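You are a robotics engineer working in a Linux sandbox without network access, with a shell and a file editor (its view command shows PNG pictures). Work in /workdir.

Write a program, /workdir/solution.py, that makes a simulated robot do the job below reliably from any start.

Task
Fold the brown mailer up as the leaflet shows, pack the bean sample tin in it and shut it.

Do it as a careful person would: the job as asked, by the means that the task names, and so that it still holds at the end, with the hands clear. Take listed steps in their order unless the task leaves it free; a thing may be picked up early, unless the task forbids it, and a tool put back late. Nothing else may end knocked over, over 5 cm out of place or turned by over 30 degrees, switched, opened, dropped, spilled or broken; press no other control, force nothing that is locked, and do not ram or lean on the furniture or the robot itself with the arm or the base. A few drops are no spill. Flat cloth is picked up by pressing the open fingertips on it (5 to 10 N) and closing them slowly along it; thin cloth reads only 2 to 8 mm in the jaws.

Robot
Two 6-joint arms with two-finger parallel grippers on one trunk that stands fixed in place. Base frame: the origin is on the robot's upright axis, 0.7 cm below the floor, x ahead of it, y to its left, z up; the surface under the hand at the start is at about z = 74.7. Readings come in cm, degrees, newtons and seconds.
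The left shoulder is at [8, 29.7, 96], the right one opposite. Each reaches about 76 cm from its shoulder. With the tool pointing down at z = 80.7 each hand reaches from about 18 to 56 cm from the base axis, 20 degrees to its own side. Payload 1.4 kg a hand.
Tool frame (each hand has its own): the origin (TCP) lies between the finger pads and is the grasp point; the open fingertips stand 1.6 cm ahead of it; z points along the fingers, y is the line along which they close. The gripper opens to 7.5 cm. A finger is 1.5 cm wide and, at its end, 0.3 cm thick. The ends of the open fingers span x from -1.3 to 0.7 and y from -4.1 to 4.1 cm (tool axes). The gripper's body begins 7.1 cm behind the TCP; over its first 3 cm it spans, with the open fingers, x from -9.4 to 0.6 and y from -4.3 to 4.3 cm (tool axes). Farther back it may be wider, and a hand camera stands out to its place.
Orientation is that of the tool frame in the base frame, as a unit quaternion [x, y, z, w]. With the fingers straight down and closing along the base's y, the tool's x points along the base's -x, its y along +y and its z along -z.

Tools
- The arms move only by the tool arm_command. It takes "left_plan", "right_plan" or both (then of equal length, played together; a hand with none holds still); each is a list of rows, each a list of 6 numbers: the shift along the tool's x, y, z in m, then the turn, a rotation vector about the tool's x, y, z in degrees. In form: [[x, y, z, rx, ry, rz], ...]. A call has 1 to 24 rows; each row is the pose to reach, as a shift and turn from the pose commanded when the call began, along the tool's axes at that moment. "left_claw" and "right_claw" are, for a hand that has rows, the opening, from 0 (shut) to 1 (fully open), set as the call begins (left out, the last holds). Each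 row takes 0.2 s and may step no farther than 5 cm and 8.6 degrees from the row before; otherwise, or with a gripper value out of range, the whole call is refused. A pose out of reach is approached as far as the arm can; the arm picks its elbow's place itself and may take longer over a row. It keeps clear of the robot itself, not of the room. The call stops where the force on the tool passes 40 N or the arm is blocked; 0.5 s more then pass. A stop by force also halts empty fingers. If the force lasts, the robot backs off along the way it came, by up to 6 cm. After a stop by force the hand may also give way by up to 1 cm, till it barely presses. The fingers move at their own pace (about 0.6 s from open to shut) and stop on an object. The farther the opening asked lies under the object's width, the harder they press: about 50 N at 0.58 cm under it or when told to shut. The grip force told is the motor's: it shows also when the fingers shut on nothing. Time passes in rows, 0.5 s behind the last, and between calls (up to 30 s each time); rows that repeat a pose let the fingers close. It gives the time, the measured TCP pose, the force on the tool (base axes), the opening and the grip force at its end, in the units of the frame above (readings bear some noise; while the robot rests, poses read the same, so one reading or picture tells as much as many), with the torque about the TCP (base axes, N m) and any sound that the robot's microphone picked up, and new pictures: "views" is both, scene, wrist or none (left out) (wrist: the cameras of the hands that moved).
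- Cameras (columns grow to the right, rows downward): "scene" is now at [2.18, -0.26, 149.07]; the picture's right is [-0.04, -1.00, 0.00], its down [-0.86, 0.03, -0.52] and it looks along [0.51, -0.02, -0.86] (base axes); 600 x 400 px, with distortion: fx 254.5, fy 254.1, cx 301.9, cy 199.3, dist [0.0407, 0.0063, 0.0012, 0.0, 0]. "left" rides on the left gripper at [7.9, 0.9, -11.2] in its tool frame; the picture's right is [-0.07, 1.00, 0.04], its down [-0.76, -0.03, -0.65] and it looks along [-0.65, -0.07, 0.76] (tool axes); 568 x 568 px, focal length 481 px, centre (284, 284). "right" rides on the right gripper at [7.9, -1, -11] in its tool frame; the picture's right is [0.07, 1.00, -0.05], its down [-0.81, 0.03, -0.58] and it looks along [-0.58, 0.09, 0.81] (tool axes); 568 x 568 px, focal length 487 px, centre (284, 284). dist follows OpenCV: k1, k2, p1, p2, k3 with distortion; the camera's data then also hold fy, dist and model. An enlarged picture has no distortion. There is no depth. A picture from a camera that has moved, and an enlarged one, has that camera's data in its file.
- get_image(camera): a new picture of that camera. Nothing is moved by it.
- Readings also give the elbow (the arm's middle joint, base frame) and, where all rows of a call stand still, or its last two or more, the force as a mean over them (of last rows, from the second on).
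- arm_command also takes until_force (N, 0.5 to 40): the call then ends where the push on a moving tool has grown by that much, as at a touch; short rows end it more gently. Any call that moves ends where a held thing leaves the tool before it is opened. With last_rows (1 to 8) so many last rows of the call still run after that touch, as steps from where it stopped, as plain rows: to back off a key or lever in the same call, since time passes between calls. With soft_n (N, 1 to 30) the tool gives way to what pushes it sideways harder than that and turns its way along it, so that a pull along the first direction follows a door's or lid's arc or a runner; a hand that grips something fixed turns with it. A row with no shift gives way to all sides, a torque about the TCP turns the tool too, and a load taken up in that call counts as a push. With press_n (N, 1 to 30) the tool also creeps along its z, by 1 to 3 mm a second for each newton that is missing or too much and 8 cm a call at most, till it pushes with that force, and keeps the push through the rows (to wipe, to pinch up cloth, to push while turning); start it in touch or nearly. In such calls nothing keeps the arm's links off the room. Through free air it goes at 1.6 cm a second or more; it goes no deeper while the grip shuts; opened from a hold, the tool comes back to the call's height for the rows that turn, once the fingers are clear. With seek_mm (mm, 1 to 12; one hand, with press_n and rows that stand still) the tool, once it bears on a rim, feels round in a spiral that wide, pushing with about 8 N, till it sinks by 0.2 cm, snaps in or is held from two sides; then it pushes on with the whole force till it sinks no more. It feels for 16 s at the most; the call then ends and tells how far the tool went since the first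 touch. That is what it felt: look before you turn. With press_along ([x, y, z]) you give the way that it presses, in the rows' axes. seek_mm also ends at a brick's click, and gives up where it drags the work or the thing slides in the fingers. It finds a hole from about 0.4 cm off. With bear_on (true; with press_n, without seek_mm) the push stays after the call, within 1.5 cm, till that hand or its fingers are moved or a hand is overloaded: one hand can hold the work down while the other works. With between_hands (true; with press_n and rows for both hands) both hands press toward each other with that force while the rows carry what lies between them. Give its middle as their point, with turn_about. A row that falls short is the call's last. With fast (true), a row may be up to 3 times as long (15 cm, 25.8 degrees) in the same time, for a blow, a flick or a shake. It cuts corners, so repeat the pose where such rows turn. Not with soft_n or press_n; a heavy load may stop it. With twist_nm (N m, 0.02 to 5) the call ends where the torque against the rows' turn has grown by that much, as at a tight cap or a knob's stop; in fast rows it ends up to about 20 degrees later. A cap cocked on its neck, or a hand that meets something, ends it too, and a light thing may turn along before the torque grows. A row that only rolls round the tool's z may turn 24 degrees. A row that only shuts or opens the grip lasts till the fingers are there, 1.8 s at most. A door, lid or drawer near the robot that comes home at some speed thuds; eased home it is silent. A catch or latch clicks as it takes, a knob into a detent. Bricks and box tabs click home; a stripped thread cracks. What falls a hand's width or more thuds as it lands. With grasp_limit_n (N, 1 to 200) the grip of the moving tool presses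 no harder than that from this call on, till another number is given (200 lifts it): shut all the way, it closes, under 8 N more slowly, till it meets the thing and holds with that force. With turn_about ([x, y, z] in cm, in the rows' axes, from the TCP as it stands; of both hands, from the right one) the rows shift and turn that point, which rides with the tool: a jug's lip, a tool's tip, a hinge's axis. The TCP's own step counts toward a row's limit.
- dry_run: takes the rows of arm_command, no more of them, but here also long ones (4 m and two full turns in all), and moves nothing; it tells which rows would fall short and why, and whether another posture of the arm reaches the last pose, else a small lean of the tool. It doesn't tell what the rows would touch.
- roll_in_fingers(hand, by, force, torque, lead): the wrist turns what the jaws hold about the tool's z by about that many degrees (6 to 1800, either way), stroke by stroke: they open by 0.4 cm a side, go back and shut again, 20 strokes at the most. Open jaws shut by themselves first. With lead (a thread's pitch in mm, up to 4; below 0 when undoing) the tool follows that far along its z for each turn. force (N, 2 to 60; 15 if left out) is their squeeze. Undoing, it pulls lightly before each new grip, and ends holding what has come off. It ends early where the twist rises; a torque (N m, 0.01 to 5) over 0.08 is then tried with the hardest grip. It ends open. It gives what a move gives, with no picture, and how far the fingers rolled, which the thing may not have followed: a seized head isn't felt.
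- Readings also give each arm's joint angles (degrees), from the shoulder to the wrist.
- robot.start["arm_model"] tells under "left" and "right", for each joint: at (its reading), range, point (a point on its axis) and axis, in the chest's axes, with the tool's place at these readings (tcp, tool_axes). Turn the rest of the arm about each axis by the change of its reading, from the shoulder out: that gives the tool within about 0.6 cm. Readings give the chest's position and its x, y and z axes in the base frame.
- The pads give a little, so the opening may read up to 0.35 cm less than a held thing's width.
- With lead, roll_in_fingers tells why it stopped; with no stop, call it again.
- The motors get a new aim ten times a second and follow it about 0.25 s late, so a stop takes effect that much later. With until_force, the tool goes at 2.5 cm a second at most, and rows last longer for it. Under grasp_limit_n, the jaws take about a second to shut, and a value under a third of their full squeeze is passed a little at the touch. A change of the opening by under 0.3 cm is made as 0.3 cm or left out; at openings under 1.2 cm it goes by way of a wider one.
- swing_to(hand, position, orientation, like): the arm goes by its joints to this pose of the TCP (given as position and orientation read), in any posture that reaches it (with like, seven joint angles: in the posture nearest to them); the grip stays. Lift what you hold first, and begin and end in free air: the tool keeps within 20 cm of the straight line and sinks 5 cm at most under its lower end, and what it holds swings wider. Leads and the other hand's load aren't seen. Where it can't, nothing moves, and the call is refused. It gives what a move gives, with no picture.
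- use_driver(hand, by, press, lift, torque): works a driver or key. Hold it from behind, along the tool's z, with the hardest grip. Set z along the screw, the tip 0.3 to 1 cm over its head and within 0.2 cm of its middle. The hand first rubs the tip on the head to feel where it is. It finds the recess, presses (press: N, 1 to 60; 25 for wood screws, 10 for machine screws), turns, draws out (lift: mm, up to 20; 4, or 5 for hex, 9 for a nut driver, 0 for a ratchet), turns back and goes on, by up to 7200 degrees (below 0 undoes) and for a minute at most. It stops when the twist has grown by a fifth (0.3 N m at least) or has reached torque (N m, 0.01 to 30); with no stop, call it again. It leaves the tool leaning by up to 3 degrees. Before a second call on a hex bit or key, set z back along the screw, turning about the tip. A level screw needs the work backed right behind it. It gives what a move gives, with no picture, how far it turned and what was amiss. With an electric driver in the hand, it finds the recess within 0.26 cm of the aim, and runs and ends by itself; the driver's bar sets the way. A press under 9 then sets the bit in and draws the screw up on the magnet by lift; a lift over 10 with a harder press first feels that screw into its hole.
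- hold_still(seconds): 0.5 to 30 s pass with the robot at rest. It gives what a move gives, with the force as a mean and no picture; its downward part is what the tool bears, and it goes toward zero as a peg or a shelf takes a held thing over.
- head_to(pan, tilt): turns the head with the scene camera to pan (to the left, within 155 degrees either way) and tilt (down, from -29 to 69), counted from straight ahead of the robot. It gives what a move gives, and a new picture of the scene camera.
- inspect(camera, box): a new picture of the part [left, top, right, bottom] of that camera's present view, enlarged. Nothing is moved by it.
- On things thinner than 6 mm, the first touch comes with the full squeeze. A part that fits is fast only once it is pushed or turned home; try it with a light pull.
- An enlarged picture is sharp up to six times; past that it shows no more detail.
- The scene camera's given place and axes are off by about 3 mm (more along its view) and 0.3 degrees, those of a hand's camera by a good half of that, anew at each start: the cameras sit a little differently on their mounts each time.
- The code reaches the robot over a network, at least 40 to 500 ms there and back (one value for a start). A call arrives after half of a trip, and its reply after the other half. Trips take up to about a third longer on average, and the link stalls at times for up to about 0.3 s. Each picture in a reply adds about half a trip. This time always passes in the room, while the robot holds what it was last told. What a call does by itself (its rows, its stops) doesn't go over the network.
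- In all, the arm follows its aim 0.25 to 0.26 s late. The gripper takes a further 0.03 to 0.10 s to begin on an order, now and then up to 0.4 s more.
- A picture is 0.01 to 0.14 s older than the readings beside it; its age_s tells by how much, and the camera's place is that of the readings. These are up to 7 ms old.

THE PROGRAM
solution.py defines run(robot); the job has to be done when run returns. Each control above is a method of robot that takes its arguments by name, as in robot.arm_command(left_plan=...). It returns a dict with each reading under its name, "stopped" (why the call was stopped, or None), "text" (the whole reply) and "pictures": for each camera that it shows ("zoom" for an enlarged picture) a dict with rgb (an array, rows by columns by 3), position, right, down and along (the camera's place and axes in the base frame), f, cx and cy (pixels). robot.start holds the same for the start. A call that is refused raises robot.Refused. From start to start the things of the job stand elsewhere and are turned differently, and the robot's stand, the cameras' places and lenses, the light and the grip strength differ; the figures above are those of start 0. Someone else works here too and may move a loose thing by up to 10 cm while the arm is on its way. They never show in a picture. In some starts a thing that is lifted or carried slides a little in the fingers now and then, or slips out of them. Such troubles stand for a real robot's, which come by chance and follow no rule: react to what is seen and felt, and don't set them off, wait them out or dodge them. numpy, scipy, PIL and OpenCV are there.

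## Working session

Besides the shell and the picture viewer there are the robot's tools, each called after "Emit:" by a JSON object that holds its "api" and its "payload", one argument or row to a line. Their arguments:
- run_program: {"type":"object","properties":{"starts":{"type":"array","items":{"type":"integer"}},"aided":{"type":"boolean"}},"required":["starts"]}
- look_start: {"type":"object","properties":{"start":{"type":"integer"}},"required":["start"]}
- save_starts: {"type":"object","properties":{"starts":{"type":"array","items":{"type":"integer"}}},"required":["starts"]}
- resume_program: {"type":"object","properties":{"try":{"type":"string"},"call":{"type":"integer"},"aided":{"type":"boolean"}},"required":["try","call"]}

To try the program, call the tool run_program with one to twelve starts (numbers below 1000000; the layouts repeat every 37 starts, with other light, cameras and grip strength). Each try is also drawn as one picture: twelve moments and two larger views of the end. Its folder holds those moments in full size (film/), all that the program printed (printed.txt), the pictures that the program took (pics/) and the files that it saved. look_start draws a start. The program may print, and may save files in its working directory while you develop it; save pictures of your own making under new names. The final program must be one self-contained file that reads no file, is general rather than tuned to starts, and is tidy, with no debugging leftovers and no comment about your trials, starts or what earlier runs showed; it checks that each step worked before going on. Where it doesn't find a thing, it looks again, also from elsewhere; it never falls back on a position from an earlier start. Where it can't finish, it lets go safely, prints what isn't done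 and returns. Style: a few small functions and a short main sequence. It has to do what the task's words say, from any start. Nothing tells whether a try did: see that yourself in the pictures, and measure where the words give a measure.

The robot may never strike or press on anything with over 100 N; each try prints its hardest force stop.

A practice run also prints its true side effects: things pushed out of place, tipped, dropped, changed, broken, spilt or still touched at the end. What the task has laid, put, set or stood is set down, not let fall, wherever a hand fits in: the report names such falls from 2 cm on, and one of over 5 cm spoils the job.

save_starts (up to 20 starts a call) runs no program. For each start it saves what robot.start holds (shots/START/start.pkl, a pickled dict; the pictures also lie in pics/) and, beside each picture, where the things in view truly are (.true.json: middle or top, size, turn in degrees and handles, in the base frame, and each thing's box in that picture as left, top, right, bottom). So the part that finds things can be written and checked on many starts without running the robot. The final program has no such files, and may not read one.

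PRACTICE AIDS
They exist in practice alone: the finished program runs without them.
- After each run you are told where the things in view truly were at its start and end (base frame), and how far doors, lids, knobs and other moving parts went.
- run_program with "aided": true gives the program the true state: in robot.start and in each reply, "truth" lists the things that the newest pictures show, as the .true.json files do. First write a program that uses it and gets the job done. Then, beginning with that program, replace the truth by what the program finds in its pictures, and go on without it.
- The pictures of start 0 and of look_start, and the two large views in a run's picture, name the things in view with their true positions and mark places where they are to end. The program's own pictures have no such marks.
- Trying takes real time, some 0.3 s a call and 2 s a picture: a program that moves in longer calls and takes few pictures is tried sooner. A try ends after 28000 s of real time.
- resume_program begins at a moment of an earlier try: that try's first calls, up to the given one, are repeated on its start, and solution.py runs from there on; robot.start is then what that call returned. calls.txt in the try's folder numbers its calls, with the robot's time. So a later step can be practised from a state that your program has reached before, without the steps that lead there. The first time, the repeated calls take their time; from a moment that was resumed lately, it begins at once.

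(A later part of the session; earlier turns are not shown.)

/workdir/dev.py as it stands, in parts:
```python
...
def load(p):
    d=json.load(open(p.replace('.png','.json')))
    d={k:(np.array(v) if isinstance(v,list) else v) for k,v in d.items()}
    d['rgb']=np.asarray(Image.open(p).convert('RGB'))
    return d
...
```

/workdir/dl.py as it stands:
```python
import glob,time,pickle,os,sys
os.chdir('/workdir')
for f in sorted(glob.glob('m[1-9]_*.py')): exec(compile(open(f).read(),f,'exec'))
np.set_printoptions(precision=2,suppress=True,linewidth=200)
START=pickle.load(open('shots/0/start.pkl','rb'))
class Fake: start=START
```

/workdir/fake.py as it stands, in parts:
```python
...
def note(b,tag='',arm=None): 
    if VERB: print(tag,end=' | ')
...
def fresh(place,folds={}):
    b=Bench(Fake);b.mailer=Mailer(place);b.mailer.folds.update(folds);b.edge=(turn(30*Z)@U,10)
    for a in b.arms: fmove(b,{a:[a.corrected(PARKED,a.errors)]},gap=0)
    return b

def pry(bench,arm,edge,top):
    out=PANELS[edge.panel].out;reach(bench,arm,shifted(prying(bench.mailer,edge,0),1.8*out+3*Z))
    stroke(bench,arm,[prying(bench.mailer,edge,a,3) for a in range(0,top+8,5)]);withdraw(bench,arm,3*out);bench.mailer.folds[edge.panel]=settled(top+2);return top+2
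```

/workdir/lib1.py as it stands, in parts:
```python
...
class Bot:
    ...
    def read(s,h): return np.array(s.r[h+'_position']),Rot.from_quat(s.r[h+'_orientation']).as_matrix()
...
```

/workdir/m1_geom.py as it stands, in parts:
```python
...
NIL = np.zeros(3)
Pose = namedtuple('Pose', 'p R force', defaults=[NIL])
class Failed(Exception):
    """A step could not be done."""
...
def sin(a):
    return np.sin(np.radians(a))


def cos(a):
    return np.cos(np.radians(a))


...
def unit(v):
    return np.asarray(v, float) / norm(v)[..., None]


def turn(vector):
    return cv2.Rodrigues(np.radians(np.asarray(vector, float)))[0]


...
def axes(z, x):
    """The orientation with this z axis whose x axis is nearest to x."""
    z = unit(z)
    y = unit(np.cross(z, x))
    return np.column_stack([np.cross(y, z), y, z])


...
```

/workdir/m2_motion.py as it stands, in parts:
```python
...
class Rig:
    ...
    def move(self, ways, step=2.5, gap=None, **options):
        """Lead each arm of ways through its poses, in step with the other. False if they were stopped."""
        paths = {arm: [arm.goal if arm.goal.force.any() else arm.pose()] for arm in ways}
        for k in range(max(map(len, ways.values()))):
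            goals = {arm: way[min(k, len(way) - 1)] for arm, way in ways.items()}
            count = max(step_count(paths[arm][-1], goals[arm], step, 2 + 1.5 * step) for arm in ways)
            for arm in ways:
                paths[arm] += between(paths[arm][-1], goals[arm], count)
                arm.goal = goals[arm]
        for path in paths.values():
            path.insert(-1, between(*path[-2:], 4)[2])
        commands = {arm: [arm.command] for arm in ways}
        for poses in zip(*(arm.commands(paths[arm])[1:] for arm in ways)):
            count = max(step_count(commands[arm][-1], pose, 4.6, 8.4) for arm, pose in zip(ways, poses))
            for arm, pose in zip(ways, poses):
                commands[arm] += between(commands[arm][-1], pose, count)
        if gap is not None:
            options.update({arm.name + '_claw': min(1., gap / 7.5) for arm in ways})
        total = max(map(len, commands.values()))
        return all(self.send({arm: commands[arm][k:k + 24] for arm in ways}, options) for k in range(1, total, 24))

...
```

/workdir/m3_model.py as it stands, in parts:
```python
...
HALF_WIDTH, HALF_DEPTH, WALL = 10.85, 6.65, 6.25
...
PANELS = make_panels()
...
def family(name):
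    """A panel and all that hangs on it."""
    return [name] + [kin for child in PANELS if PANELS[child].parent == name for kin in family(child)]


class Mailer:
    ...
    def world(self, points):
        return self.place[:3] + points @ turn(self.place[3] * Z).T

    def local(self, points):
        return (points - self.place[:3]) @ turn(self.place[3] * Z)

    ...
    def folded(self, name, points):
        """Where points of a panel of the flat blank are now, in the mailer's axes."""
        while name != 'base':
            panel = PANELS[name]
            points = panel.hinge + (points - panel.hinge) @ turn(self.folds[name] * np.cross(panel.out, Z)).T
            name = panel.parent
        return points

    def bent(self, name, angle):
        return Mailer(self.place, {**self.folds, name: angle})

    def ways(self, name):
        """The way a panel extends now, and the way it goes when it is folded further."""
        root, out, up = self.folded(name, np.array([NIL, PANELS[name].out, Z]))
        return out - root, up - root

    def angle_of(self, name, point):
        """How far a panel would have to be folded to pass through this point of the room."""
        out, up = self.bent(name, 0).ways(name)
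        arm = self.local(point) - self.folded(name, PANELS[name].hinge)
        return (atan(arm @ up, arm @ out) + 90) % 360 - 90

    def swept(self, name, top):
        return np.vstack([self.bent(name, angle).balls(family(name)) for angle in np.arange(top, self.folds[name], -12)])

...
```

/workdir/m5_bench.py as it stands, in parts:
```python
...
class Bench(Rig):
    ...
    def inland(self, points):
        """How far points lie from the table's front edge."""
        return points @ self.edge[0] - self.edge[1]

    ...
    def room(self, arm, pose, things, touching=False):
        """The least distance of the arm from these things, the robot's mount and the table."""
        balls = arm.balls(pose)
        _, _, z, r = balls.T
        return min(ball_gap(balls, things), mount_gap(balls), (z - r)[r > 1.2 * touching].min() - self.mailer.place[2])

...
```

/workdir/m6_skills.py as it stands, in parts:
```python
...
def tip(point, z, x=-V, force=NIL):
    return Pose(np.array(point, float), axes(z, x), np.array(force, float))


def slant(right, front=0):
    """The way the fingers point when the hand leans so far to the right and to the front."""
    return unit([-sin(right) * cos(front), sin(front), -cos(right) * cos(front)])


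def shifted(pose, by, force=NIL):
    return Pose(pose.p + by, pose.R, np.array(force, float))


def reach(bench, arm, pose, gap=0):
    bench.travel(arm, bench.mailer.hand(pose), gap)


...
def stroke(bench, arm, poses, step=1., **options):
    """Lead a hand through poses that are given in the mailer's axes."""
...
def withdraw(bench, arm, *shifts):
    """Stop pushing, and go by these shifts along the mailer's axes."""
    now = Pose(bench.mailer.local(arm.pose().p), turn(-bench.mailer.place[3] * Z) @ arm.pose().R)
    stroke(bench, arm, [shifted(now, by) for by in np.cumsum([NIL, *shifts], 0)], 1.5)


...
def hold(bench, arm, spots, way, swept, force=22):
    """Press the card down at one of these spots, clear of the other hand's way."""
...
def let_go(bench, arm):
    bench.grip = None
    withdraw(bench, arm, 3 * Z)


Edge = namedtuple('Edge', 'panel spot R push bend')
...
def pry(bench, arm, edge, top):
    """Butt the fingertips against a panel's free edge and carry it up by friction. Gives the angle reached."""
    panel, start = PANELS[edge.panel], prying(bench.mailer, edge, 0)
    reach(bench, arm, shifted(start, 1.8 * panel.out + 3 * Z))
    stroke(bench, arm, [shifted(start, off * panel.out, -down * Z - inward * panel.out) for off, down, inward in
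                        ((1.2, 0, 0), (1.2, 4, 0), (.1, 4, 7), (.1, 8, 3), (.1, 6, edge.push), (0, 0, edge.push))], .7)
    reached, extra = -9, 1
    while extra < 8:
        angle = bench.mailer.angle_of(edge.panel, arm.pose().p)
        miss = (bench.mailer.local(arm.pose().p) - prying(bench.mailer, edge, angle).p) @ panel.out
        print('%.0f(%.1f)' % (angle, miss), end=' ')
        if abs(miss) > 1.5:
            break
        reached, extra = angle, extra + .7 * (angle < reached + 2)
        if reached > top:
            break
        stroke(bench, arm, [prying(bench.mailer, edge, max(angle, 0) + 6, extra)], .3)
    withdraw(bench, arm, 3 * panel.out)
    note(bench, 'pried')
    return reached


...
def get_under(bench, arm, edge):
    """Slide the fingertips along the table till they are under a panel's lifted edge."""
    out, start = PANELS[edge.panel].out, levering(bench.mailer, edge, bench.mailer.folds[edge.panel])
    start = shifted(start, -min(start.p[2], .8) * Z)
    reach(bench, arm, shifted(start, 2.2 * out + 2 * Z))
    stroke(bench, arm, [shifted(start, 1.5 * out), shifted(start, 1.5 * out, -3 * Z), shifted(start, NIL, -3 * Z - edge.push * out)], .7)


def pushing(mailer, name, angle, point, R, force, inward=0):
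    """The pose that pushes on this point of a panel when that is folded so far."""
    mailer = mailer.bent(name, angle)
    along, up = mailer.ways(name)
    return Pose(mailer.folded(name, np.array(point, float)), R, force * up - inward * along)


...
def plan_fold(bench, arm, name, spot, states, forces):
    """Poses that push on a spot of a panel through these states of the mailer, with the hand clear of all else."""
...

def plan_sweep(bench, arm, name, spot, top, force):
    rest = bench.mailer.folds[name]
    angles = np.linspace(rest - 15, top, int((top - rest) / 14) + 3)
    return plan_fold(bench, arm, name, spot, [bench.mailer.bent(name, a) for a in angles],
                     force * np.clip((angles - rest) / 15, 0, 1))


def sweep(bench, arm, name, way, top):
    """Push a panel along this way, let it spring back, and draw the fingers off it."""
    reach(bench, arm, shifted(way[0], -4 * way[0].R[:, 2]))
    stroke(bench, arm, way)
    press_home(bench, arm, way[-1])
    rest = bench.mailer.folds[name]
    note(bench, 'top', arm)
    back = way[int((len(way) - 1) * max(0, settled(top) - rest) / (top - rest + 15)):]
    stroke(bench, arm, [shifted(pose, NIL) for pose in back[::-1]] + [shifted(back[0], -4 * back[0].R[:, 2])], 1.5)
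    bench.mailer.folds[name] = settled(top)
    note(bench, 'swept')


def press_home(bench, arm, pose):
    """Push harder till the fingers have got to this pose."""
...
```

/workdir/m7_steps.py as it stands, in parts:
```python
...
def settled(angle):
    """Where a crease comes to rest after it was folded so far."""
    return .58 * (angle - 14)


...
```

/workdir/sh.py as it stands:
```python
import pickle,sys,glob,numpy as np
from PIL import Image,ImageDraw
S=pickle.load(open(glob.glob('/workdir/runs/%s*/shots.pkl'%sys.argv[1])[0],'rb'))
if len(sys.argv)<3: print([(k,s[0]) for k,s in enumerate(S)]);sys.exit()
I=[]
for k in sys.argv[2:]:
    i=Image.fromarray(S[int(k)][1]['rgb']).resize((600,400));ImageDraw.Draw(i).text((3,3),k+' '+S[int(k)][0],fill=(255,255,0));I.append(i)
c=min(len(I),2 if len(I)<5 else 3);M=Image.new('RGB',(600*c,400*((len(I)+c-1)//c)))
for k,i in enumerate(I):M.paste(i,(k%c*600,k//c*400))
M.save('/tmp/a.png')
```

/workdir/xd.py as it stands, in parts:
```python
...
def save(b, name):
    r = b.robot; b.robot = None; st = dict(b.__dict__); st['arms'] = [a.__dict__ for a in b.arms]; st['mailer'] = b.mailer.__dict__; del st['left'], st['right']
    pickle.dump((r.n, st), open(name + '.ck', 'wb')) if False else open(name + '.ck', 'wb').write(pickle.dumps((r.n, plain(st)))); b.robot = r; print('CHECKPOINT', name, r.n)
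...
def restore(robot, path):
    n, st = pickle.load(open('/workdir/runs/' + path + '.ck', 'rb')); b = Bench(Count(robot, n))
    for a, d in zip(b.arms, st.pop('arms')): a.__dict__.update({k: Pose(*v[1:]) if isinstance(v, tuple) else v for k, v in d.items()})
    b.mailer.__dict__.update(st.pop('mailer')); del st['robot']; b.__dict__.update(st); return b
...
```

Emit:
{"api": "resume_program", "payload": {
  "try": "036_start3",
  "call": 180,
  "aided": true
}}

```text
start 3: the program ran to its end; ended at 585 s after 42 calls; force stops 0; side effects: none; picture: runs/037_start3/film.png
truly, at the start (base frame, cm): brown mailer middle [37.5, -1.5, 75.0], turned -86.0 degrees; bean sample tin middle [57.6, -26.7, 76.5], turned -24.0 degrees; brown mailer inside top [37.9, -1.5, 75.1], turned -86.0 degrees; brown mailer right inner wall middle [38.9, -22.4, 75.0], turned to 0.0 degrees (shut 90.0, open 0.0); brown mailer right wall top middle [38.6, -18.9, 75.0], turned to 0.0 degrees (shut 90.0, open 0.0); brown mailer right outer wall middle [38.4, -15.5, 75.0], turned to 0.0 degrees (shut 90.0, open 0.0); brown mailer right front ear middle [28.7, -15.6, 75.0], turned to -0.0 degrees (shut 90.0, open 0.0); brown mailer left front ear middle [26.9, 11.3, 75.0], turned to -0.0 degrees (shut 90.0, open 0.0); brown mailer front wall middle [27.7, -2.2, 75.0], turned to 0.0 degrees (shut 90.0, open 0.0); brown mailer right back ear middle [48.0, -14.3, 75.0], turned to 0.0 degrees (shut 90.0, open 0.0); brown mailer left outer wall middle [36.5, 12.5, 75.0], turned to 0.0 degrees (shut 90.0, open 0.0); brown mailer left wall top middle [36.3, 15.9, 75.0], turned to 0.0 degrees (shut 90.0, open 0.0); brown mailer left inner wall middle [36.1, 19.4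, 75.0], turned to 0.0 degrees (shut 90.0, open 0.0); brown mailer left back ear middle [46.2, 12.6, 75.0], turned to 0.0 degrees (shut 90.0, open 0.0); brown mailer back wall middle [47.3, -0.8, 75.0], turned to -0.0 degrees (shut 90.0, open 0.0); brown mailer right lid wing middle [57.8, -12.2, 75.0], turned to 0.0 degrees (shut 90.0, open 0.0)
truly, at the end (base frame, cm): brown mailer middle [41.4, 2.5, 75.0], turned -93.0 degrees; bean sample tin middle [57.5, -26.7, 76.5], turned -24.0 degrees; brown mailer inside top [41.8, 2.5, 75.1], turned -93.0 degrees
truly, parts that move: brown mailer right inner wall turns from 90 (shut) to 0 (open) degrees: 0 at the start, 0 to 0.5 on the way, 0.4 at the end; brown mailer right wall top turns from 90 (shut) to 0 (open) degrees: 0 at the start, -0.4 to 0.2 on the way, -0.4 at the end; brown mailer right outer wall turns from 90 (shut) to 0 (open) degrees: 0 at the start, 0 to 1.3 on the way, 0 at the end; brown mailer right front ear turns from 90 (shut) to 0 (open) degrees: -0 at the start, -1.5 to 138.7 on the way, 72.7 at the end; brown mailer left front ear turns from 90 (shut) to 0 (open) degrees: -0 at the start, -0 to 144 on the way, 75.4 at the end; brown mailer front wall turns from 90 (shut) to 0 (open) degrees: 0 at the start, 0 to 95 on the way, 44 at the end; brown mailer right back ear turns from 90 (shut) to 0 (open) degrees: 0 at the start, -9.4 to 134.3 on the way, 70.5 at the end; brown mailer left outer wall turns from 90 (shut) to 0 (open) degrees: 0 at the start, -5.4 to 0 on the way, -0 at the end
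181  
  plan left front ear [1.4 1.2 0.7 0.5 0.4 0.3 0.2 0.2 0.2 0.2 0.2] [(30, 15, -40), (45, 15, -20), (45, 15, -20)]
  plan left back ear [1.9 0.9 0.6 0.4 0.3 0.3 0.4 0.3 0.3 0.3 0.1 0.1] [(45, 0, 0), (45, 15, 0), (45, 45, 20)]
  hold [4. 0.] [-0.3  0.2 -1. ] [ 1.   0.  -0.3] -18.0 1.0
  short -0.87187 top l tip [-7.8 -8.   4.6] err [ 0.3 -1.  -0.3] m32 Lfront ear=144 front=42 lid=12 
189 swept Lfront ear=75 
  short -0.30194 top l tip [-7.6  4.3  3.9] err [ 0.3  0.1 -0.2] m23 Lback ear=130 back=71 
196 swept Lback ear=68 
  plan right front ear [4.3 3.3 3.  2.  1.6 1.  0.5 0.2 0.1 0.1 0.1 0.1] [(15, 30, -120), (60, 15, -100), (60, 0, -100)]
  plan right back ear [1.7 1.  0.7 0.5 0.4 0.3 0.3 0.2 0.2 0.1 0.1 0.1] [(60, 0, -40), (60, 0, -40), (45, 45, -40)]
  hold [-4.  0.] [ 0.3  0.2 -1. ] [-1.   0.  -0.3] -18.0 1.0
  short -0.40207 top r tip [ 8.  -8.   4.6] err [ 0.1 -0.8 -0.2] m35 Rfront ear=139 front=41 
209 swept Rfront ear=73 front=44 
  short -0.29214 top r tip [7.7 5.5 5. ] err [-0.2  0.4  0.5] m28 Rback ear=134 back=68 
216 swept Rback ear=70 
222 parked 
CHECKPOINT ears 222
```

```bash
cd /workdir && python3 sh.py 037 7 9; python3 - <<'E'
import pickle
S=pickle.load(open('/workdir/runs/037_start3/shots.pkl','rb'));print({k:round(v) for k,v in S[-1][3].items() if abs(v)>1})
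E
```

```text
{'front': 44, 'back': 68, 'lid': 11, 'right back ear': 70, 'right front ear': 73, 'left back ear': 68, 'left front ear': 75, 'left wing': 32}
```

View /tmp/a.png

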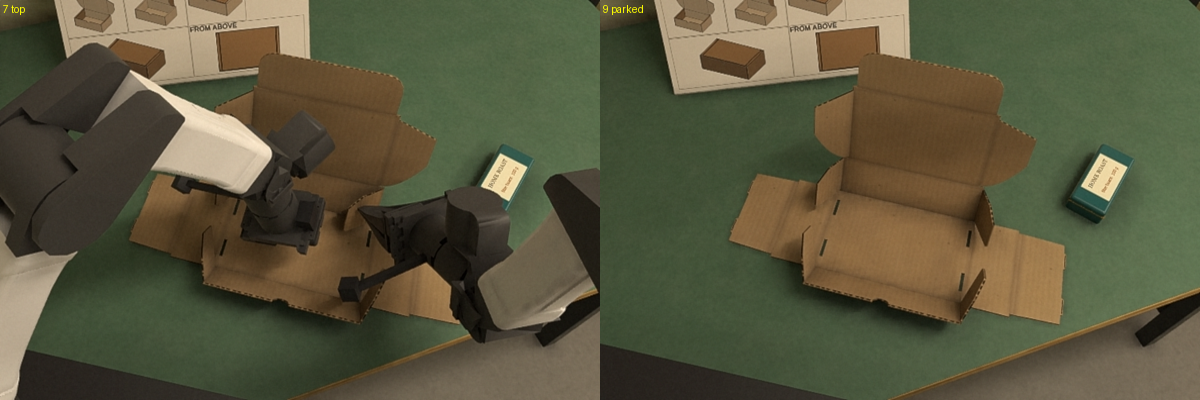

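```bash
cd /workdir && python3 - <<'E'
s=open('m6_skills.py').read()
a=s.index('Edge = '); b=s.index('def pushing')
s=s[:a]+'''Edge = namedtuple('Edge', 'panel spot R push bend gap', defaults=[0])


def beside(pose, edge):
    """The hand's pose when it is the inner finger of the open hand that is at this pose."""
    return pose._replace(p=pose.p + edge.gap / 2 * pose.R[:, 1] * np.sign(pose.R[:, 1] @ PANELS[edge.panel].out))


def prying(mailer, edge, angle, extra=0):
    bend = edge.bend * min(1, angle / 18) + extra
    return beside(pushing(mailer, edge.panel, angle, (*edge.spot, 0), edge.R, bend, edge.push), edge)


def pry(bench, arm, edge, top):
    """Butt the fingertips against a panel's free edge and carry it up by friction. Gives the angle reached."""
    mailer, out = bench.mailer, PANELS[edge.panel].out
    start = prying(mailer, edge, 0)
    reach(bench, arm, shifted(start, 1.8 * out + 3 * Z), edge.gap)
    stroke(bench, arm, [shifted(start, off * out, -down * Z - inward * out) for off, down, inward in
                        ((1.2, 0, 0), (1.2, 4, 0), (.1, 4, 7), (.1, 8, 3), (.1, 6, edge.push), (0, 0, edge.push))], .7)
    reached, extra = -9, 1
    while extra < 8:
        finger = mailer.local(arm.pose().p) - start.p + (*edge.spot, 0)
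        angle = mailer.angle_of(edge.panel, finger)
        miss = (mailer.local(arm.pose().p) - prying(mailer, edge, angle).p) @ out
        print('%.0f(%.1f)' % (angle, miss), end=' ')
        if abs(miss) > 1.5:
            break
        reached, extra = angle, extra + .7 * (angle < reached + 2)
        if reached > top:
            break
        stroke(bench, arm, [prying(mailer, edge, max(angle, 0) + 6, extra)], .3)
    withdraw(bench, arm, (3 + 6 * (1 - cos(min(reached, 90)))) * out)
    note(bench, 'pried')
    return reached


def levering(state, edge, share=1):
    """The pose with the fingertips under a panel's lifted edge, and from upright on against its outer face."""
    rim, (along, up) = state.folded(edge.panel, np.array([*edge.spot, 0])), state.ways(edge.panel)
    down = edge.R[:, 2] - max(0, edge.R[:, 2] @ up) * up
    point = rim + np.clip(rim[2] - .2, .5, 1.6) * unit(down) - .3 * up
    return beside(Pose(point, edge.R, share * (edge.bend * up - edge.push * along)), edge)


def get_under(bench, arm, edge):
    """Bring the fingertips under a panel's lifted edge."""
    out, start = PANELS[edge.panel].out, levering(bench.mailer, edge)
    start = shifted(start, -min(start.p[2], .5) * Z)
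    reach(bench, arm, shifted(start, 2.2 * out + 2 * Z), edge.gap)
    stroke(bench, arm, [shifted(start, 1.5 * out), shifted(start, NIL, -2 * out)], .7)


'''+s[b:]
open('m6_skills.py','w').write(s)
s=open('m3_model.py').read()
s=s.replace("this point of the room.","this point.").replace("arm = self.local(point) - self","arm = point - self")
open('m3_model.py','w').write(s)
s=open('m7_steps.py').read()
s+='''

def pinch_front(bench, arm):
    """Hold the front wall upright, and the mailer down by it."""
    s, other, rest = -arm.side, bench.other(arm), bench.mailer.folds['front']
    grip = tip((6 * s, -HALF_DEPTH, 2.6), slant(25 * s), s * U)
    start = shifted(grip, min(0, 1.1 - WALL * cos(rest)) * V)
    way = [shifted(start, -4 * grip.R[:, 2]), start, shifted(grip, NIL, 5 * V)]
    hold(bench, other, product((-5 * s, -7 * s), (0, 2)), way, bench.mailer.swept('front', 90), 20)
    reach(bench, arm, way[0], 4)
    stroke(bench, arm, way[1:])
    stroke(bench, arm, [grip] * 6, gap=0, grasp_limit_n=200)
    bench.mailer.folds['front'] = 90
    let_go(bench, other)
    stroke(bench, arm, [shifted(grip, NIL, -16 * Z)])
    bench.grip = shifted(grip, NIL, -16 * Z)
    note(bench, 'pinched', arm)


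def roll_side(bench, arm):
    s, mailer = -arm.side, bench.mailer
    outer, top, inner = family(arm.name + ' outer')

    def edge(lean, push, bend, gap=6):
        return Edge(inner, (23.85 * s, -.5), turn(-15 * -U) @ axes(slant(lean * s), -V), push, bend, gap)

    def state(wall, flap):
        return mailer.bent(outer, wall).bent(top, flap / 2).bent(inner, flap / 2)
    flap = 2 * settled(pry(bench, arm, edge(-3, 8.5, 2.9)._replace(panel=top), 50) / 2)
    mailer.folds = state(0, flap).folds
    note(bench)
    get_under(bench, arm, edge(-3, 0, 0))
    stroke(bench, arm, [levering(state(wall, flap + min(wall, 16)), edge(max(0, wall - 30) / 2, max(0, 3 - wall / 15), 1.6 + wall / 70))
                        for wall in range(0, 91, 6)])
    note(bench, 'raised', arm)
    for angle, lean, gap in ((55, 30, 6), (72, 30, 6), (90, 25, 6), (105, 18, 5.4), (120, 12, 4.6), (135, 6, 3.8), (150, 0, 2.9)):
        stroke(bench, arm, [levering(state(90, angle), edge(lean, 0, 3 * sin(angle), gap))], gap=gap)
        note(bench, str(angle), arm)
    pose = tip((10.5 * s, -.5, 1.8), slant(0, 15))
    stroke(bench, arm, [pose] * 6, gap=0, grasp_limit_n=30)
    note(bench, 'shut %.2f' % arm.gap, arm)
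    stroke(bench, arm, [pose] * 3 + [shifted(pose, -7 * pose.R[:, 2])], gap=3)
    mailer.folds = state(90, 180).folds
    note(bench, 'off')
'''
open('m7_steps.py','w').write(s)
f=open('fake.py').read().replace("1.8*out+3*Z))","1.8*out+3*Z),edge.gap)");open('fake.py','w').write(f)
E
cat > t2.py <<'E'
exec(open('/workdir/fake.py').read())
for place in ((41.5,-3,74.5,-90),(41.5,14,73.5,-90)):
    print(place);b=fresh(place,{'back':76,'front':44,'left wing':32,'lid':7,**{n:72 for n in PANELS if 'ear' in n}});t=time.time()
    try:
        pinch_front(b,b.right);roll_side(b,b.left)
    except Failed as e: print(e)
    print(time.time()-t)
E
python3 t2.py
cat > x4.py <<'E'
def main(robot):
    b=restore(robot,'037_start3/ears');L,R=b.arms;note(b)
    pinch_front(b,R);save(b,'pinch');roll_side(b,L);save(b,'left')
E
./mk x4.py
```

```text
(41.5, -3, 74.5, -90)
  hold [-7.  0.] [ 0.3  0.2 -1. ] [-0.8 -0.5 -0.3] -20.0 1.0
   ! [('pinch_front', 106)] ARMS 0.8
   ! [('pinch_front', 109)] ARMS 1.4
   ! [('pinch_front', 110)] ARMS 1.4 r:front 0.1 (0/1 ball 6)
   ! [('roll_side', 124)] ARMS 0.7
   ! [('roll_side', 124)] ARMS 0.5
   ! [('roll_side', 124)] r:front 0.1 (0/12 ball 6)
   ! [('roll_side', 124)] r:front 0.1 (0/2 ball 6)
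   ! [('roll_side', 127)] r:front 0.1 (0/2 ball 6)
   ! [('roll_side', 128)] r:front 0.1 (0/16 ball 6)
   ! [('roll_side', 132)] l:left wing -0.5 (0/1 ball 33)
   ! [('roll_side', 132)] l:left wing -1.9 (0/1 ball 34)
   ! [('roll_side', 132)] l:left wing -1.4 (0/1 ball 12)
   ! [('roll_side', 132)] l:left wing -0.7 (0/1 ball 12)
   ! [('roll_side', 132)] ARMS 1.1 l:left wing -0.2 (0/1 ball 12)
   ! [('roll_side', 132)] ARMS 1.4 l:left wing 0.2 (0/1 ball 12)
   ! [('roll_side', 132)] l:left wing 0.3 (0/1 ball 12)
   ! [('roll_side', 135)] l:left back ear 0.5 (0/6 ball 8) l:left front ear 0.4 (0/6 ball 6) l:left wing -0.5 (0/6 ball 34) r:front 0.1 (0/6 ball 6)
   ! [('roll_side', 137)] l:left wing -0.8 (0/4 ball 12)
1.7214210033416748
(41.5, 14, 73.5, -90)
  hold [-7.  0.] [ 0.3  0.2 -1. ] [-0.8 -0.5 -0.3] -20.0 1.0
   ! [('pinch_front', 106)] ARMS 0.8
   ! [('pinch_front', 109)] ARMS 1.4
   ! [('pinch_front', 110)] ARMS 1.4 r:front 0.1 (0/1 ball 19)
   ! [('roll_side', 124)] ARMS 0.7
   ! [('roll_side', 124)] r:front 0.1 (0/12 ball 19)
   ! [('roll_side', 124)] r:front 0.1 (0/2 ball 19)
   ! [('roll_side', 127)] r:front 0.1 (0/2 ball 19)
   ! [('roll_side', 128)] r:front 0.1 (0/16 ball 19)
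   ! [('roll_side', 132)] l:left wing -0.5 (0/1 ball 33)
   ! [('roll_side', 132)] l:left wing -1.9 (0/1 ball 34)
   ! [('roll_side', 132)] l:left wing -1.4 (0/1 ball 12)
   ! [('roll_side', 132)] l:left wing -0.7 (0/1 ball 12)
   ! [('roll_side', 132)] ARMS 1.1 l:left wing -0.2 (0/1 ball 12)
   ! [('roll_side', 132)] ARMS 1.4 l:left wing 0.2 (0/1 ball 12)
   ! [('roll_side', 132)] l:left wing 0.3 (0/1 ball 12)
   ! [('roll_side', 135)] l:left back ear 0.5 (0/6 ball 8) l:left front ear 0.4 (0/6 ball 6) l:left wing -0.5 (0/6 ball 34) r:front 0.1 (0/6 ball 19)
   ! [('roll_side', 137)] l:left wing -0.8 (0/4 ball 12)
1.25126314163208
```

```bash
cd /workdir && sed -i 's/(23.85 \* s, -.5), turn(-15 \* -U)/(23.85 * s, -1.5), turn(25 * U)/; s/tip((10.5 \* s, -.5, 1.8), slant(0, 15))/tip((10.5 * s, -1, 1.8), slant(0, 25))/; s/tip((6 \* s, -HALF_DEPTH, 2.6), slant(25 \* s)/tip((6 * s, -HALF_DEPTH, 2.8), slant(30 * s)/' m7_steps.py; python3 t2.py | grep -v "r:front 0.1 ([^)]*)$"; ./mk x4.py
```

```text
(41.5, -3, 74.5, -90)
  hold [-7.  0.] [ 0.3  0.2 -1. ] [-0.8 -0.5 -0.3] -20.0 1.0
   ! [('pinch_front', 110)] r:front 0.2 (0/1 ball 6)
   ! [('roll_side', 124)] ARMS 1.3
   ! [('roll_side', 124)] r:front 0.2 (0/12 ball 6)
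   ! [('roll_side', 124)] r:front 0.2 (0/2 ball 6)
   ! [('roll_side', 127)] r:front 0.2 (0/2 ball 6)
   ! [('roll_side', 128)] r:front 0.2 (0/16 ball 6)
   ! [('roll_side', 132)] l:left wing 0.0 (0/1 ball 12)
   ! [('roll_side', 132)] l:left wing -1.2 (0/1 ball 12)
   ! [('roll_side', 132)] l:left wing -0.2 (0/1 ball 12)
   ! [('roll_side', 132)] l:left front ear 0.1 (0/1 ball 9)
   ! [('roll_side', 135)] l:left front ear -0.5 (0/6 ball 6) r:front 0.2 (0/6 ball 6)
   ! [('roll_side', 137)] l:left front ear 0.3 (0/4 ball 6)
1.739957571029663
(41.5, 14, 73.5, -90)
  hold [-7.  0.] [ 0.3  0.2 -1. ] [-0.8 -0.5 -0.3] -20.0 1.0
   ! [('pinch_front', 110)] r:front 0.2 (0/1 ball 19)
   ! [('roll_side', 124)] r:front 0.2 (0/12 ball 19)
   ! [('roll_side', 124)] r:front 0.2 (0/2 ball 19)
   ! [('roll_side', 127)] r:front 0.2 (0/2 ball 19)
   ! [('roll_side', 128)] r:front 0.2 (0/16 ball 19)
   ! [('roll_side', 132)] l:left wing 0.0 (0/1 ball 12)
   ! [('roll_side', 132)] l:left wing -1.2 (0/1 ball 12)
   ! [('roll_side', 132)] l:left wing -0.2 (0/1 ball 12)
   ! [('roll_side', 132)] l:left front ear 0.1 (0/1 ball 9)
   ! [('roll_side', 135)] l:left front ear -0.5 (0/6 ball 6) r:front 0.2 (0/6 ball 19)
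   ! [('roll_side', 137)] l:left front ear 0.3 (0/4 ball 6)
1.3492207527160645
```

Emit:
{"api": "resume_program", "payload": {
  "try": "037_start3",
  "call": 222,
  "aided": true
}}

```text
start 3: the program ran to its end; ended at 680 s after 49 calls; force stops 0; side effects: roast box is still touched; roast box front is still touched; picture: runs/038_start3/film.png
truly, at the start (base frame, cm): brown mailer middle [37.5, -1.5, 75.0], turned -86.0 degrees; bean sample tin middle [57.6, -26.7, 76.5], turned -24.0 degrees; brown mailer inside top [37.9, -1.5, 75.1], turned -86.0 degrees; brown mailer right inner wall middle [38.9, -22.4, 75.0], turned to 0.0 degrees (shut 90.0, open 0.0); brown mailer right wall top middle [38.6, -18.9, 75.0], turned to 0.0 degrees (shut 90.0, open 0.0); brown mailer right outer wall middle [38.4, -15.5, 75.0], turned to 0.0 degrees (shut 90.0, open 0.0); brown mailer right front ear middle [28.7, -15.6, 75.0], turned to -0.0 degrees (shut 90.0, open 0.0); brown mailer left front ear middle [26.9, 11.3, 75.0], turned to -0.0 degrees (shut 90.0, open 0.0); brown mailer front wall middle [27.7, -2.2, 75.0], turned to 0.0 degrees (shut 90.0, open 0.0); brown mailer right back ear middle [48.0, -14.3, 75.0], turned to 0.0 degrees (shut 90.0, open 0.0); brown mailer left outer wall middle [36.5, 12.5, 75.0], turned to 0.0 degrees (shut 90.0, open 0.0); brown mailer left wall top middle [36.3, 15.9, 75.0], turned to 0.0 degrees (shut 90.0, open 0.0); brown mailer left inner wall middle [36.1, 19.4, 75.0], turned to 0.0 degrees (shut 90.0, open 0.0); brown mailer left back ear middle [46.2, 12.6, 75.0], turned to 0.0 degrees (shut 90.0, open 0.0); brown mailer back wall middle [47.3, -0.8, 75.0], turned to -0.0 degrees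 (shut 90.0, open 0.0); brown mailer right lid wing middle [57.8, -12.2, 75.0], turned to 0.0 degrees (shut 90.0, open 0.0)
truly, at the end (base frame, cm): brown mailer middle [40.4, 1.5, 75.0], turned -95.0 degrees; bean sample tin middle [57.5, -26.7, 76.5], turned -24.0 degrees; brown mailer inside top [40.8, 1.4, 75.2], turned -95.0 degrees; brown mailer right front ear middle [33.4, -10.5, 78.7], turned to 47.1 degrees (shut 90.0, open 0.0); brown mailer left front ear middle [36.0, 14.0, 78.8], turned to 58.8 degrees (shut 90.0, open 0.0); brown mailer front wall middle [32.5, 2.2, 77.9], turned to 65.8 degrees (shut 90.0, open 0.0); brown mailer right outer wall middle [39.2, -12.5, 75.0], turned to 0.0 degrees (shut 90.0, open 0.0); brown mailer left outer wall middle [41.7, 15.4, 75.0], turned to 0.1 degrees (shut 90.0, open 0.0); brown mailer left back ear middle [46.6, 12.6, 78.8], turned to 67.9 degrees (shut 90.0, open 0.0); brown mailer right wall top middle [38.8, -15.9, 75.0], turned to -0.4 degrees (shut 90.0, open 0.0); brown mailer left wall top middle [42.0, 18.9, 75.0], turned to -0.7 degrees (shut 90.0, open 0.0); brown mailer left inner wall middle [42.3, 22.0, 76.4], turned to 28.0 degrees (shut 90.0, open 0.0); brown mailer left lid wing middle [50.3, 12.3, 87.7], turned to 32.5 degrees (shut 90.0, open 0.0); brown mailer right inner wall middle [38.5, -19.4, 75.0], turned to 0.4 degrees (shut 90.0, open 0.0); brown mailer back wall middle [48.2, 0.8, 78.0], turned to 68.9 degrees (shut 90.0, open 0.0); brown mailer lid middle [50.5, 0.6, 87.3], turned to 10.4 degrees (shut 90.0, open 0.0)
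truly, parts that move: brown mailer right inner wall turns from 90 (shut) to 0 (open) degrees: 0 at the start, 0 to 0.4 on the way, 0.4 at the end; brown mailer right wall top turns from 90 (shut) to 0 (open) degrees: 0 at the start, -0.4 to 0 on the way, -0.4 at the end; brown mailer right outer wall turns from 90 (shut) to 0 (open) degrees: 0 at the start, 0 to 0.1 on the way, 0 at the end; brown mailer right front ear turns from 90 (shut) to 0 (open) degrees: -0 at the start, -1.4 to 138.7 on the way, 47.1 at the end; brown mailer left front ear turns from 90 (shut) to 0 (open) degrees: -0 at the start, -0 to 144 on the way, 58.8 at the end; brown mailer front wall turns from 90 (shut) to 0 (open) degrees: 0 at the start, 0 to 90.2 on the way, 65.8 at the end; brown mailer right back ear turns from 90 (shut) to 0 (open) degrees: 0 at the start, -1.1 to 134.3 on the way, 70.3 at the end; brown mailer left outer wall turns from 90 (shut) to 0 (open) degrees: 0 at the start, 0 to 0.4 on the way, 0.1 at the end
223  
  hold [-5.  0.] [ 0.5  0.2 -0.9] [-0.7 -0.5 -0.5] -20.0 1.0
234 pinched r tip [ 5.7 -6.6  3.4] err [-0.3  0.1  0.6] m54 front=90 
CHECKPOINT pinch 234
0(0.6) 6(0.5) 12(0.4) 19(0.4) 25(0.3) 32(0.3) 40(0.2) 53(-0.1) 247 pried Linner=28 
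248  
253 raised l tip [-10.4  -0.4  10. ] err [ 0.8 -0.6 -0.1] m56 
255 55 l tip [-8.3 -0.   8.9] err [ 0.3 -0.7 -0.5] m58 MOVED [ 0.1 -0.2  0.   0.5] tilt 0 front=52 
257 72 l tip [-6.9 -0.5  7.2] err [-0.2 -1.  -0.9] m57 
259 90 l tip [-6.6 -1.1  4.9] err [-0.8 -1.2 -1.3] m56 
261 105 l tip [-6.8 -1.3  3.4] err [-1.2 -1.1 -1.2] m57 
263 120 l tip [-7.3 -1.4  1.9] err [-1.4 -1.  -1.1] m57 MOVED [-0.2 -0.1  0.  -0.1] tilt 0 Lfront ear=70 
265 135 l tip [-7.9 -1.3  0.7] err [-1.4 -0.7 -0.8] m58 Lfront ear=64 front=56 
267 150 l tip [-8.3 -1.3  0.5] err [-0.6 -0.4 -0.1] m59 Rfront ear=68 front=65 
269 shut 0.00 l tip [-10.5  -0.9   1.7] err [-0.   0.1 -0.1] m55 MOVED [-0.8 -0.3  0.  -1.8] tilt 0 Lfront ear=58 Rfront ear=23 front=90 
271 off Rfront ear=47 front=66 
CHECKPOINT left 271
```

```bash
cd /workdir && python3 - <<'E'
s=open('m2_motion.py').read()
s=s.replace("options.update({arm.name + '_claw': min(1., gap / 7.5) for arm in ways})","options[next(iter(ways)).name + '_claw'] = min(1., gap / 7.5)")
open('m2_motion.py','w').write(s)
s=open('m6_skills.py').read()
s=s.replace("return beside(pushing(mailer, edge.panel, angle, (*edge.spot, 0), edge.R, bend, edge.push), edge)","return pushing(mailer, edge.panel, angle, (*edge.spot, 0), edge.R, bend, edge.push)")
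s=s.replace(" + 3 * Z), edge.gap)"," + 3 * Z))").replace(" + 2 * Z), edge.gap)"," + 2 * Z))")
s=s.replace("""        finger = mailer.local(arm.pose().p) - start.p + (*edge.spot, 0)
        angle = mailer.angle_of(edge.panel, finger)
        miss = (mailer.local(arm.pose().p) - prying""","""        finger = mailer.local(arm.pose().p)
        angle = mailer.angle_of(edge.panel, finger)
        miss = (finger - prying""")
s=s.replace("def plan_sweep(bench, arm, name, spot, top, force):","def plan_sweep(bench, arm, name, spot, top, force, by=None):").replace("return plan_fold(bench, arm, name, spot, [bench","return plan_fold(bench, arm, by or name, spot, [bench")
open('m6_skills.py','w').write(s)
s=open('m7_steps.py').read()
a=s.index('def roll_side')
s=s[:a]+'''def nudge_back(bench):
    way = plan_sweep(bench, bench.left, 'back', (-7.5, 28), 98, .5, 'tuck')
    sweep(bench, bench.left, 'back', way, 98)
    bench.mailer.folds['back'] = 82


def roll_side(bench, arm):
    s, mailer = -arm.side, bench.mailer
    outer, top, inner = family(arm.name + ' outer')

    def edge(lean, push, bend, gap=0):
        return Edge(inner, (23.85 * s, -1.5), turn(25 * U) @ axes(slant(lean * s), -V), push, bend, gap)

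    def state(wall, flap):
        return mailer.bent(outer, wall).bent(top, flap * flap / 360).bent(inner, flap - flap * flap / 360)
    flap = mailer.folds[inner] = settled(pry(bench, arm, edge(0, 8.5, 3), 45))
    get_under(bench, arm, edge(38, 0, 0))
    stroke(bench, arm, [levering(state(wall, flap + min(wall / 4, 15)), edge(38 - wall / 12, max(0, 2 - wall / 20), 1.8 + wall / 70))
                        for wall in range(0, 91, 6)])
    note(bench, 'raised', arm)
    for angle, lean, gap in ((50, 30, 2), (60, 30, 4), (72, 30, 6), (90, 25, 6), (105, 18, 5.4), (120, 12, 4.6), (135, 6, 3.8), (150, 0, 2.9)):
        stroke(bench, arm, [levering(state(90, angle), edge(lean, 0, 3 * sin(angle), gap))], gap=gap)
        note(bench, str(angle), arm)
    pose = tip((10.5 * s, -1, 1.8), slant(0, 25))
    stroke(bench, arm, [pose] * 6, gap=0, grasp_limit_n=30)
    note(bench, 'shut %.2f' % arm.gap, arm)
    stroke(bench, arm, [pose] * 3 + [shifted(pose, -7 * pose.R[:, 2])], gap=3)
    mailer.folds = state(90, 180).folds
    note(bench, 'off')
'''
open('m7_steps.py','w').write(s)
E
cat > x4.py <<'E'
def main(robot):
    b=restore(robot,'037_start3/ears');L,R=b.arms;note(b)
    pinch_front(b,R);nudge_back(b);save(b,'pinch');roll_side(b,L);save(b,'left')
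E
sed -i 's/pinch_front(b,b.right);/pinch_front(b,b.right);nudge_back(b);/' t2.py; python3 t2.py | grep -v "r:front 0.2 ([^)]*)$" | head -12; ./mk x4.py
```

```text
(41.5, -3, 74.5, -90)
  hold [-7.  0.] [ 0.3  0.2 -1. ] [-0.8 -0.5 -0.3] -20.0 1.0
  plan tuck [2.1 1.6 1.4 1.3] [(60, 15, 60), (60, 15, 60), (60, 0, 60), (60, 0, 60)]
   ! [('roll_side', 136)] l:left wing -0.5 (0/1 ball 12)
   ! [('roll_side', 136)] l:left wing -1.0 (0/1 ball 12)
   ! [('roll_side', 136)] l:left wing -1.5 (0/1 ball 34)
   ! [('roll_side', 136)] l:left wing -1.2 (0/1 ball 12)
   ! [('roll_side', 136)] l:left wing -0.4 (0/1 ball 12)
   ! [('roll_side', 136)] l:left wing 0.6 (0/1 ball 12)
   ! [('roll_side', 136)] l:left front ear 0.1 (0/1 ball 9)
   ! [('roll_side', 141)] l:left front ear 0.3 (0/4 ball 6) l:left wing 0.1 (0/4 ball 12)
2.5815131664276123
```

Emit:
{"api": "resume_program", "payload": {
  "try": "037_start3",
  "call": 222,
  "aided": true
}}

```text
start 3: the program ran to its end; ended at 708 s after 60 calls; force stops 0; side effects: roast box front is still touched; picture: runs/039_start3/film.png
truly, at the start (base frame, cm): brown mailer middle [37.5, -1.5, 75.0], turned -86.0 degrees; bean sample tin middle [57.6, -26.7, 76.5], turned -24.0 degrees; brown mailer inside top [37.9, -1.5, 75.1], turned -86.0 degrees; brown mailer right inner wall middle [38.9, -22.4, 75.0], turned to 0.0 degrees (shut 90.0, open 0.0); brown mailer right wall top middle [38.6, -18.9, 75.0], turned to 0.0 degrees (shut 90.0, open 0.0); brown mailer right outer wall middle [38.4, -15.5, 75.0], turned to 0.0 degrees (shut 90.0, open 0.0); brown mailer right front ear middle [28.7, -15.6, 75.0], turned to -0.0 degrees (shut 90.0, open 0.0); brown mailer left front ear middle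 [26.9, 11.3, 75.0], turned to -0.0 degrees (shut 90.0, open 0.0); brown mailer front wall middle [27.7, -2.2, 75.0], turned to 0.0 degrees (shut 90.0, open 0.0); brown mailer right back ear middle [48.0, -14.3, 75.0], turned to 0.0 degrees (shut 90.0, open 0.0); brown mailer left outer wall middle [36.5, 12.5, 75.0], turned to 0.0 degrees (shut 90.0, open 0.0); brown mailer left wall top middle [36.3, 15.9, 75.0], turned to 0.0 degrees (shut 90.0, open 0.0); brown mailer left inner wall middle [36.1, 19.4, 75.0], turned to 0.0 degrees (shut 90.0, open 0.0); brown mailer left back ear middle [46.2, 12.6, 75.0], turned to 0.0 degrees (shut 90.0, open 0.0); brown mailer back wall middle [47.3, -0.8, 75.0], turned to -0.0 degrees (shut 90.0, open 0.0); brown mailer right lid wing middle [57.8, -12.2, 75.0], turned to 0.0 degrees (shut 90.0, open 0.0)
truly, at the end (base frame, cm): brown mailer middle [41.2, 2.8, 75.0], turned -90.0 degrees; bean sample tin middle [57.5, -26.7, 76.5], turned -24.0 degrees; brown mailer inside top [41.6, 2.8, 75.2], turned -90.0 degrees; brown mailer right front ear middle [37.3, -8.5, 78.1], turned to 72.6 degrees (shut 90.0, open 0.0); brown mailer left front ear middle [37.1, 14.9, 78.1], turned to 59.1 degrees (shut 90.0, open 0.0); brown mailer front wall middle [34.5, 2.8, 78.1], turned to 88.7 degrees (shut 90.0, open 0.0); brown mailer left outer wall middle [41.3, 16.8, 75.1], turned to 2.1 degrees (shut 90.0, open 0.0); brown mailer right outer wall middle [41.2, -11.2, 75.0], turned to 0.0 degrees (shut 90.0, open 0.0); brown mailer left back ear middle [46.4, 14.4, 78.8], turned to 68.1 degrees (shut 90.0, open 0.0); brown mailer left wall top middle [41.3, 20.3, 75.3], turned to 4.6 degrees (shut 90.0, open 0.0); brown mailer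 right back ear middle [46.3, -8.7, 78.8], turned to 70.4 degrees (shut 90.0, open 0.0); brown mailer left lid wing middle [49.8, 14.4, 87.7], turned to 34.6 degrees (shut 90.0, open 0.0); brown mailer left inner wall middle [41.3, 23.6, 76.3], turned to 12.0 degrees (shut 90.0, open 0.0); brown mailer right wall top middle [41.2, -14.7, 75.0], turned to -0.4 degrees (shut 90.0, open 0.0); brown mailer back wall middle [49.0, 2.8, 78.0], turned to 69.7 degrees (shut 90.0, open 0.0); brown mailer right inner wall middle [41.2, -18.1, 75.0], turned to 0.4 degrees (shut 90.0, open 0.0)
truly, parts that move: brown mailer right inner wall turns from 90 (shut) to 0 (open) degrees: 0 at the start, 0 to 0.4 on the way, 0.4 at the end; brown mailer right wall top turns from 90 (shut) to 0 (open) degrees: 0 at the start, -0.4 to 0 on the way, -0.4 at the end; brown mailer right outer wall turns from 90 (shut) to 0 (open) degrees: 0 at the start, 0 to 0 on the way, 0 at the end; brown mailer right front ear turns from 90 (shut) to 0 (open) degrees: -0 at the start, -0 to 72.7 on the way, 72.6 at the end; brown mailer left front ear turns from 90 (shut) to 0 (open) degrees: -0 at the start, -0 to 75.6 on the way, 59.1 at the end; brown mailer front wall turns from 90 (shut) to 0 (open) degrees: 0 at the start, 0 to 89.8 on the way, 88.7 at the end; brown mailer right back ear turns from 90 (shut) to 0 (open) degrees: 0 at the start, 0 to 70.5 on the way, 70.4 at the end; brown mailer left outer wall turns from 90 (shut) to 0 (open) degrees: 0 at the start, 0 to 2.1 on the way, 2.1 at the end
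223  
  hold [-5.  0.] [ 0.5  0.2 -0.9] [-0.7 -0.5 -0.5] -20.0 1.0
234 pinched r tip [ 5.8 -6.7  3.4] err [-0.2 -0.   0.6] m54 front=90 
  plan tuck [2.5 1.9 1.6 1.4 1.2] [(60, 15, -20), (60, 15, 0), (45, 15, 0), (45, 15, 0), (45, 15, 0)]
  short 1.80  >> the right forearm leant on something, up to 5 N
  short 1.67  >> the right forearm leant on something, up to 6 N
  short 1.58  >> the right forearm leant on something, up to 7 N
  short 1.49  >> the right forearm leant on something, up to 8 N
243 top l tip [-8.   3.2 20.9] err [-0.5  1.4 -0. ] m46 MOVED [-0.3  0.3  0.   1.6] tilt 0 tuck=-5 lid=14 back=92 
  >> the right forearm leant on something, up to 7 N
245 swept MOVED [-0.2  0.2  0.   1.8] tilt 0 back=83 tuck=-1 lid=12 
CHECKPOINT pinch 245
0(0.4) 6(0.3) 13(0.3) 20(0.2) 26(0.2) 33(0.2) 40(0.2) 47(0.1) 257 pried MOVED [ 0.1 -0.2  0.  -0.9] tilt 0 Linner=12 
262 raised l tip [-7.5 -0.8 11.6] err [ 0.9 -0.4  0.1] m53 Louter=2 Ltop=5 
264 50 l tip [-7.3  0.  10.4] err [ 0.3 -0.2 -0.1] m54 back=79 
266 60 l tip [-7.3  0.4  9.6] err [-0.  -0.1 -0.1] m54 back=72 
268 72 l tip [-7.2 -0.5  7.3] err [-0.3 -1.  -1. ] m53 back=70 
270 90 l tip [-6.9 -1.1  5. ] err [-0.8 -1.2 -1.3] m53 
272 105 l tip [-6.9 -1.2  3.7] err [-1.1 -1.  -1.1] m54 Lfront ear=68 
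274 120 l tip [-7.4 -1.1  2.2] err [-1.3 -0.7 -1. ] m55 Lfront ear=58 
276 135 l tip [-7.8 -1.1  1.1] err [-1.2 -0.5 -0.7] m56 Lfront ear=53 
278 150 l tip [-8.2 -1.1  0.5] err [-0.5 -0.3 -0.2] m57 Lfront ear=56 
280 shut 0.00 l tip [-10.5  -1.    1.7] err [ 0.   0.  -0.1] m53 Lfront ear=58 
282 off 
CHECKPOINT left 282
```

```bash
cd /workdir && python3 - <<'E'
s=open('m6_skills.py').read()
s=s.replace("shifted(start, NIL, -2 * out)], .7)","shifted(start, NIL, -5 * out - Z)], .7)\n    note(bench, 'under', arm)")
s=s.replace("    press_home(bench, arm, way[-1])\n    rest","    if top > 100:\n        press_home(bench, arm, way[-1])\n    rest")
open('m6_skills.py','w').write(s)
s=open('m7_steps.py').read()
s=s.replace("""bench.left, 'back', (-7.5, 28), 98, .5, 'tuck')
    sweep(bench, bench.left, 'back', way, 98)""","""bench.right, 'back', (7.5, 28), 90, .3, 'tuck')
    sweep(bench, bench.right, 'back', way, 90)""").replace("turn(25 * U) @","turn(30 * U) @").replace("slant(0, 25))\n","slant(0, 30))\n")
s=s.replace("""    stroke(bench, arm, [levering(state(wall, flap + min(wall / 4, 15)), edge(38 - wall / 12, max(0, 2 - wall / 20), 1.8 + wall / 70))
                        for wall in range(0, 91, 6)])
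    note(bench, 'raised', arm)
""","""    way = [levering(state(wall, flap + min(wall / 4, 15)), edge(38 - wall / 12, max(0, 3.5 - wall / 15), 1.6 + wall / 70))
           for wall in range(0, 91, 6)]
    for k in range(0, 16, 4):
        stroke(bench, arm, way[k:k + 4])
        note(bench, 'raised', arm)
    if mailer.folds[outer] < 30:
        raise Failed('x')
""")
open('m7_steps.py','w').write(s)
E
cat > x4.py <<'E'
def main(robot):
    b=restore(robot,'037_start3/ears');L,R=b.arms;note(b);print(b.inland(b.mailer.world(np.array([25,-1.5,0]))))
    pinch_front(b,L);nudge_back(b);save(b,'pinch');roll_side(b,R);save(b,'right')
E
sed -i 's/pinch_front(b,b.right);/pinch_front(b,b.left);/; s/roll_side(b,b.left)/roll_side(b,b.right)/' t2.py; python3 t2.py | grep -v "\] l:front 0.2 ([^)]*)$" | head -22; ./mk x4.py
```

```text
(41.5, -3, 74.5, -90)
  hold [7. 0.] [-0.3  0.2 -1. ] [ 0.8 -0.5 -0.3] -20.0 1.0
  plan tuck [2.1 1.8 1.5 1.5] [(60, 15, -80), (60, 15, -80), (60, 15, -80), (60, 15, -80)]
x
2.432806968688965
(41.5, 14, 73.5, -90)
  hold [7. 0.] [-0.3  0.2 -1. ] [ 0.8 -0.5 -0.3] -16.0 0.2
  plan tuck [2.1 1.8 1.5 1.2] [(60, 15, 0), (60, 15, 0), (60, 0, 0), (45, 0, 0)]
x
3.1520698070526123
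```

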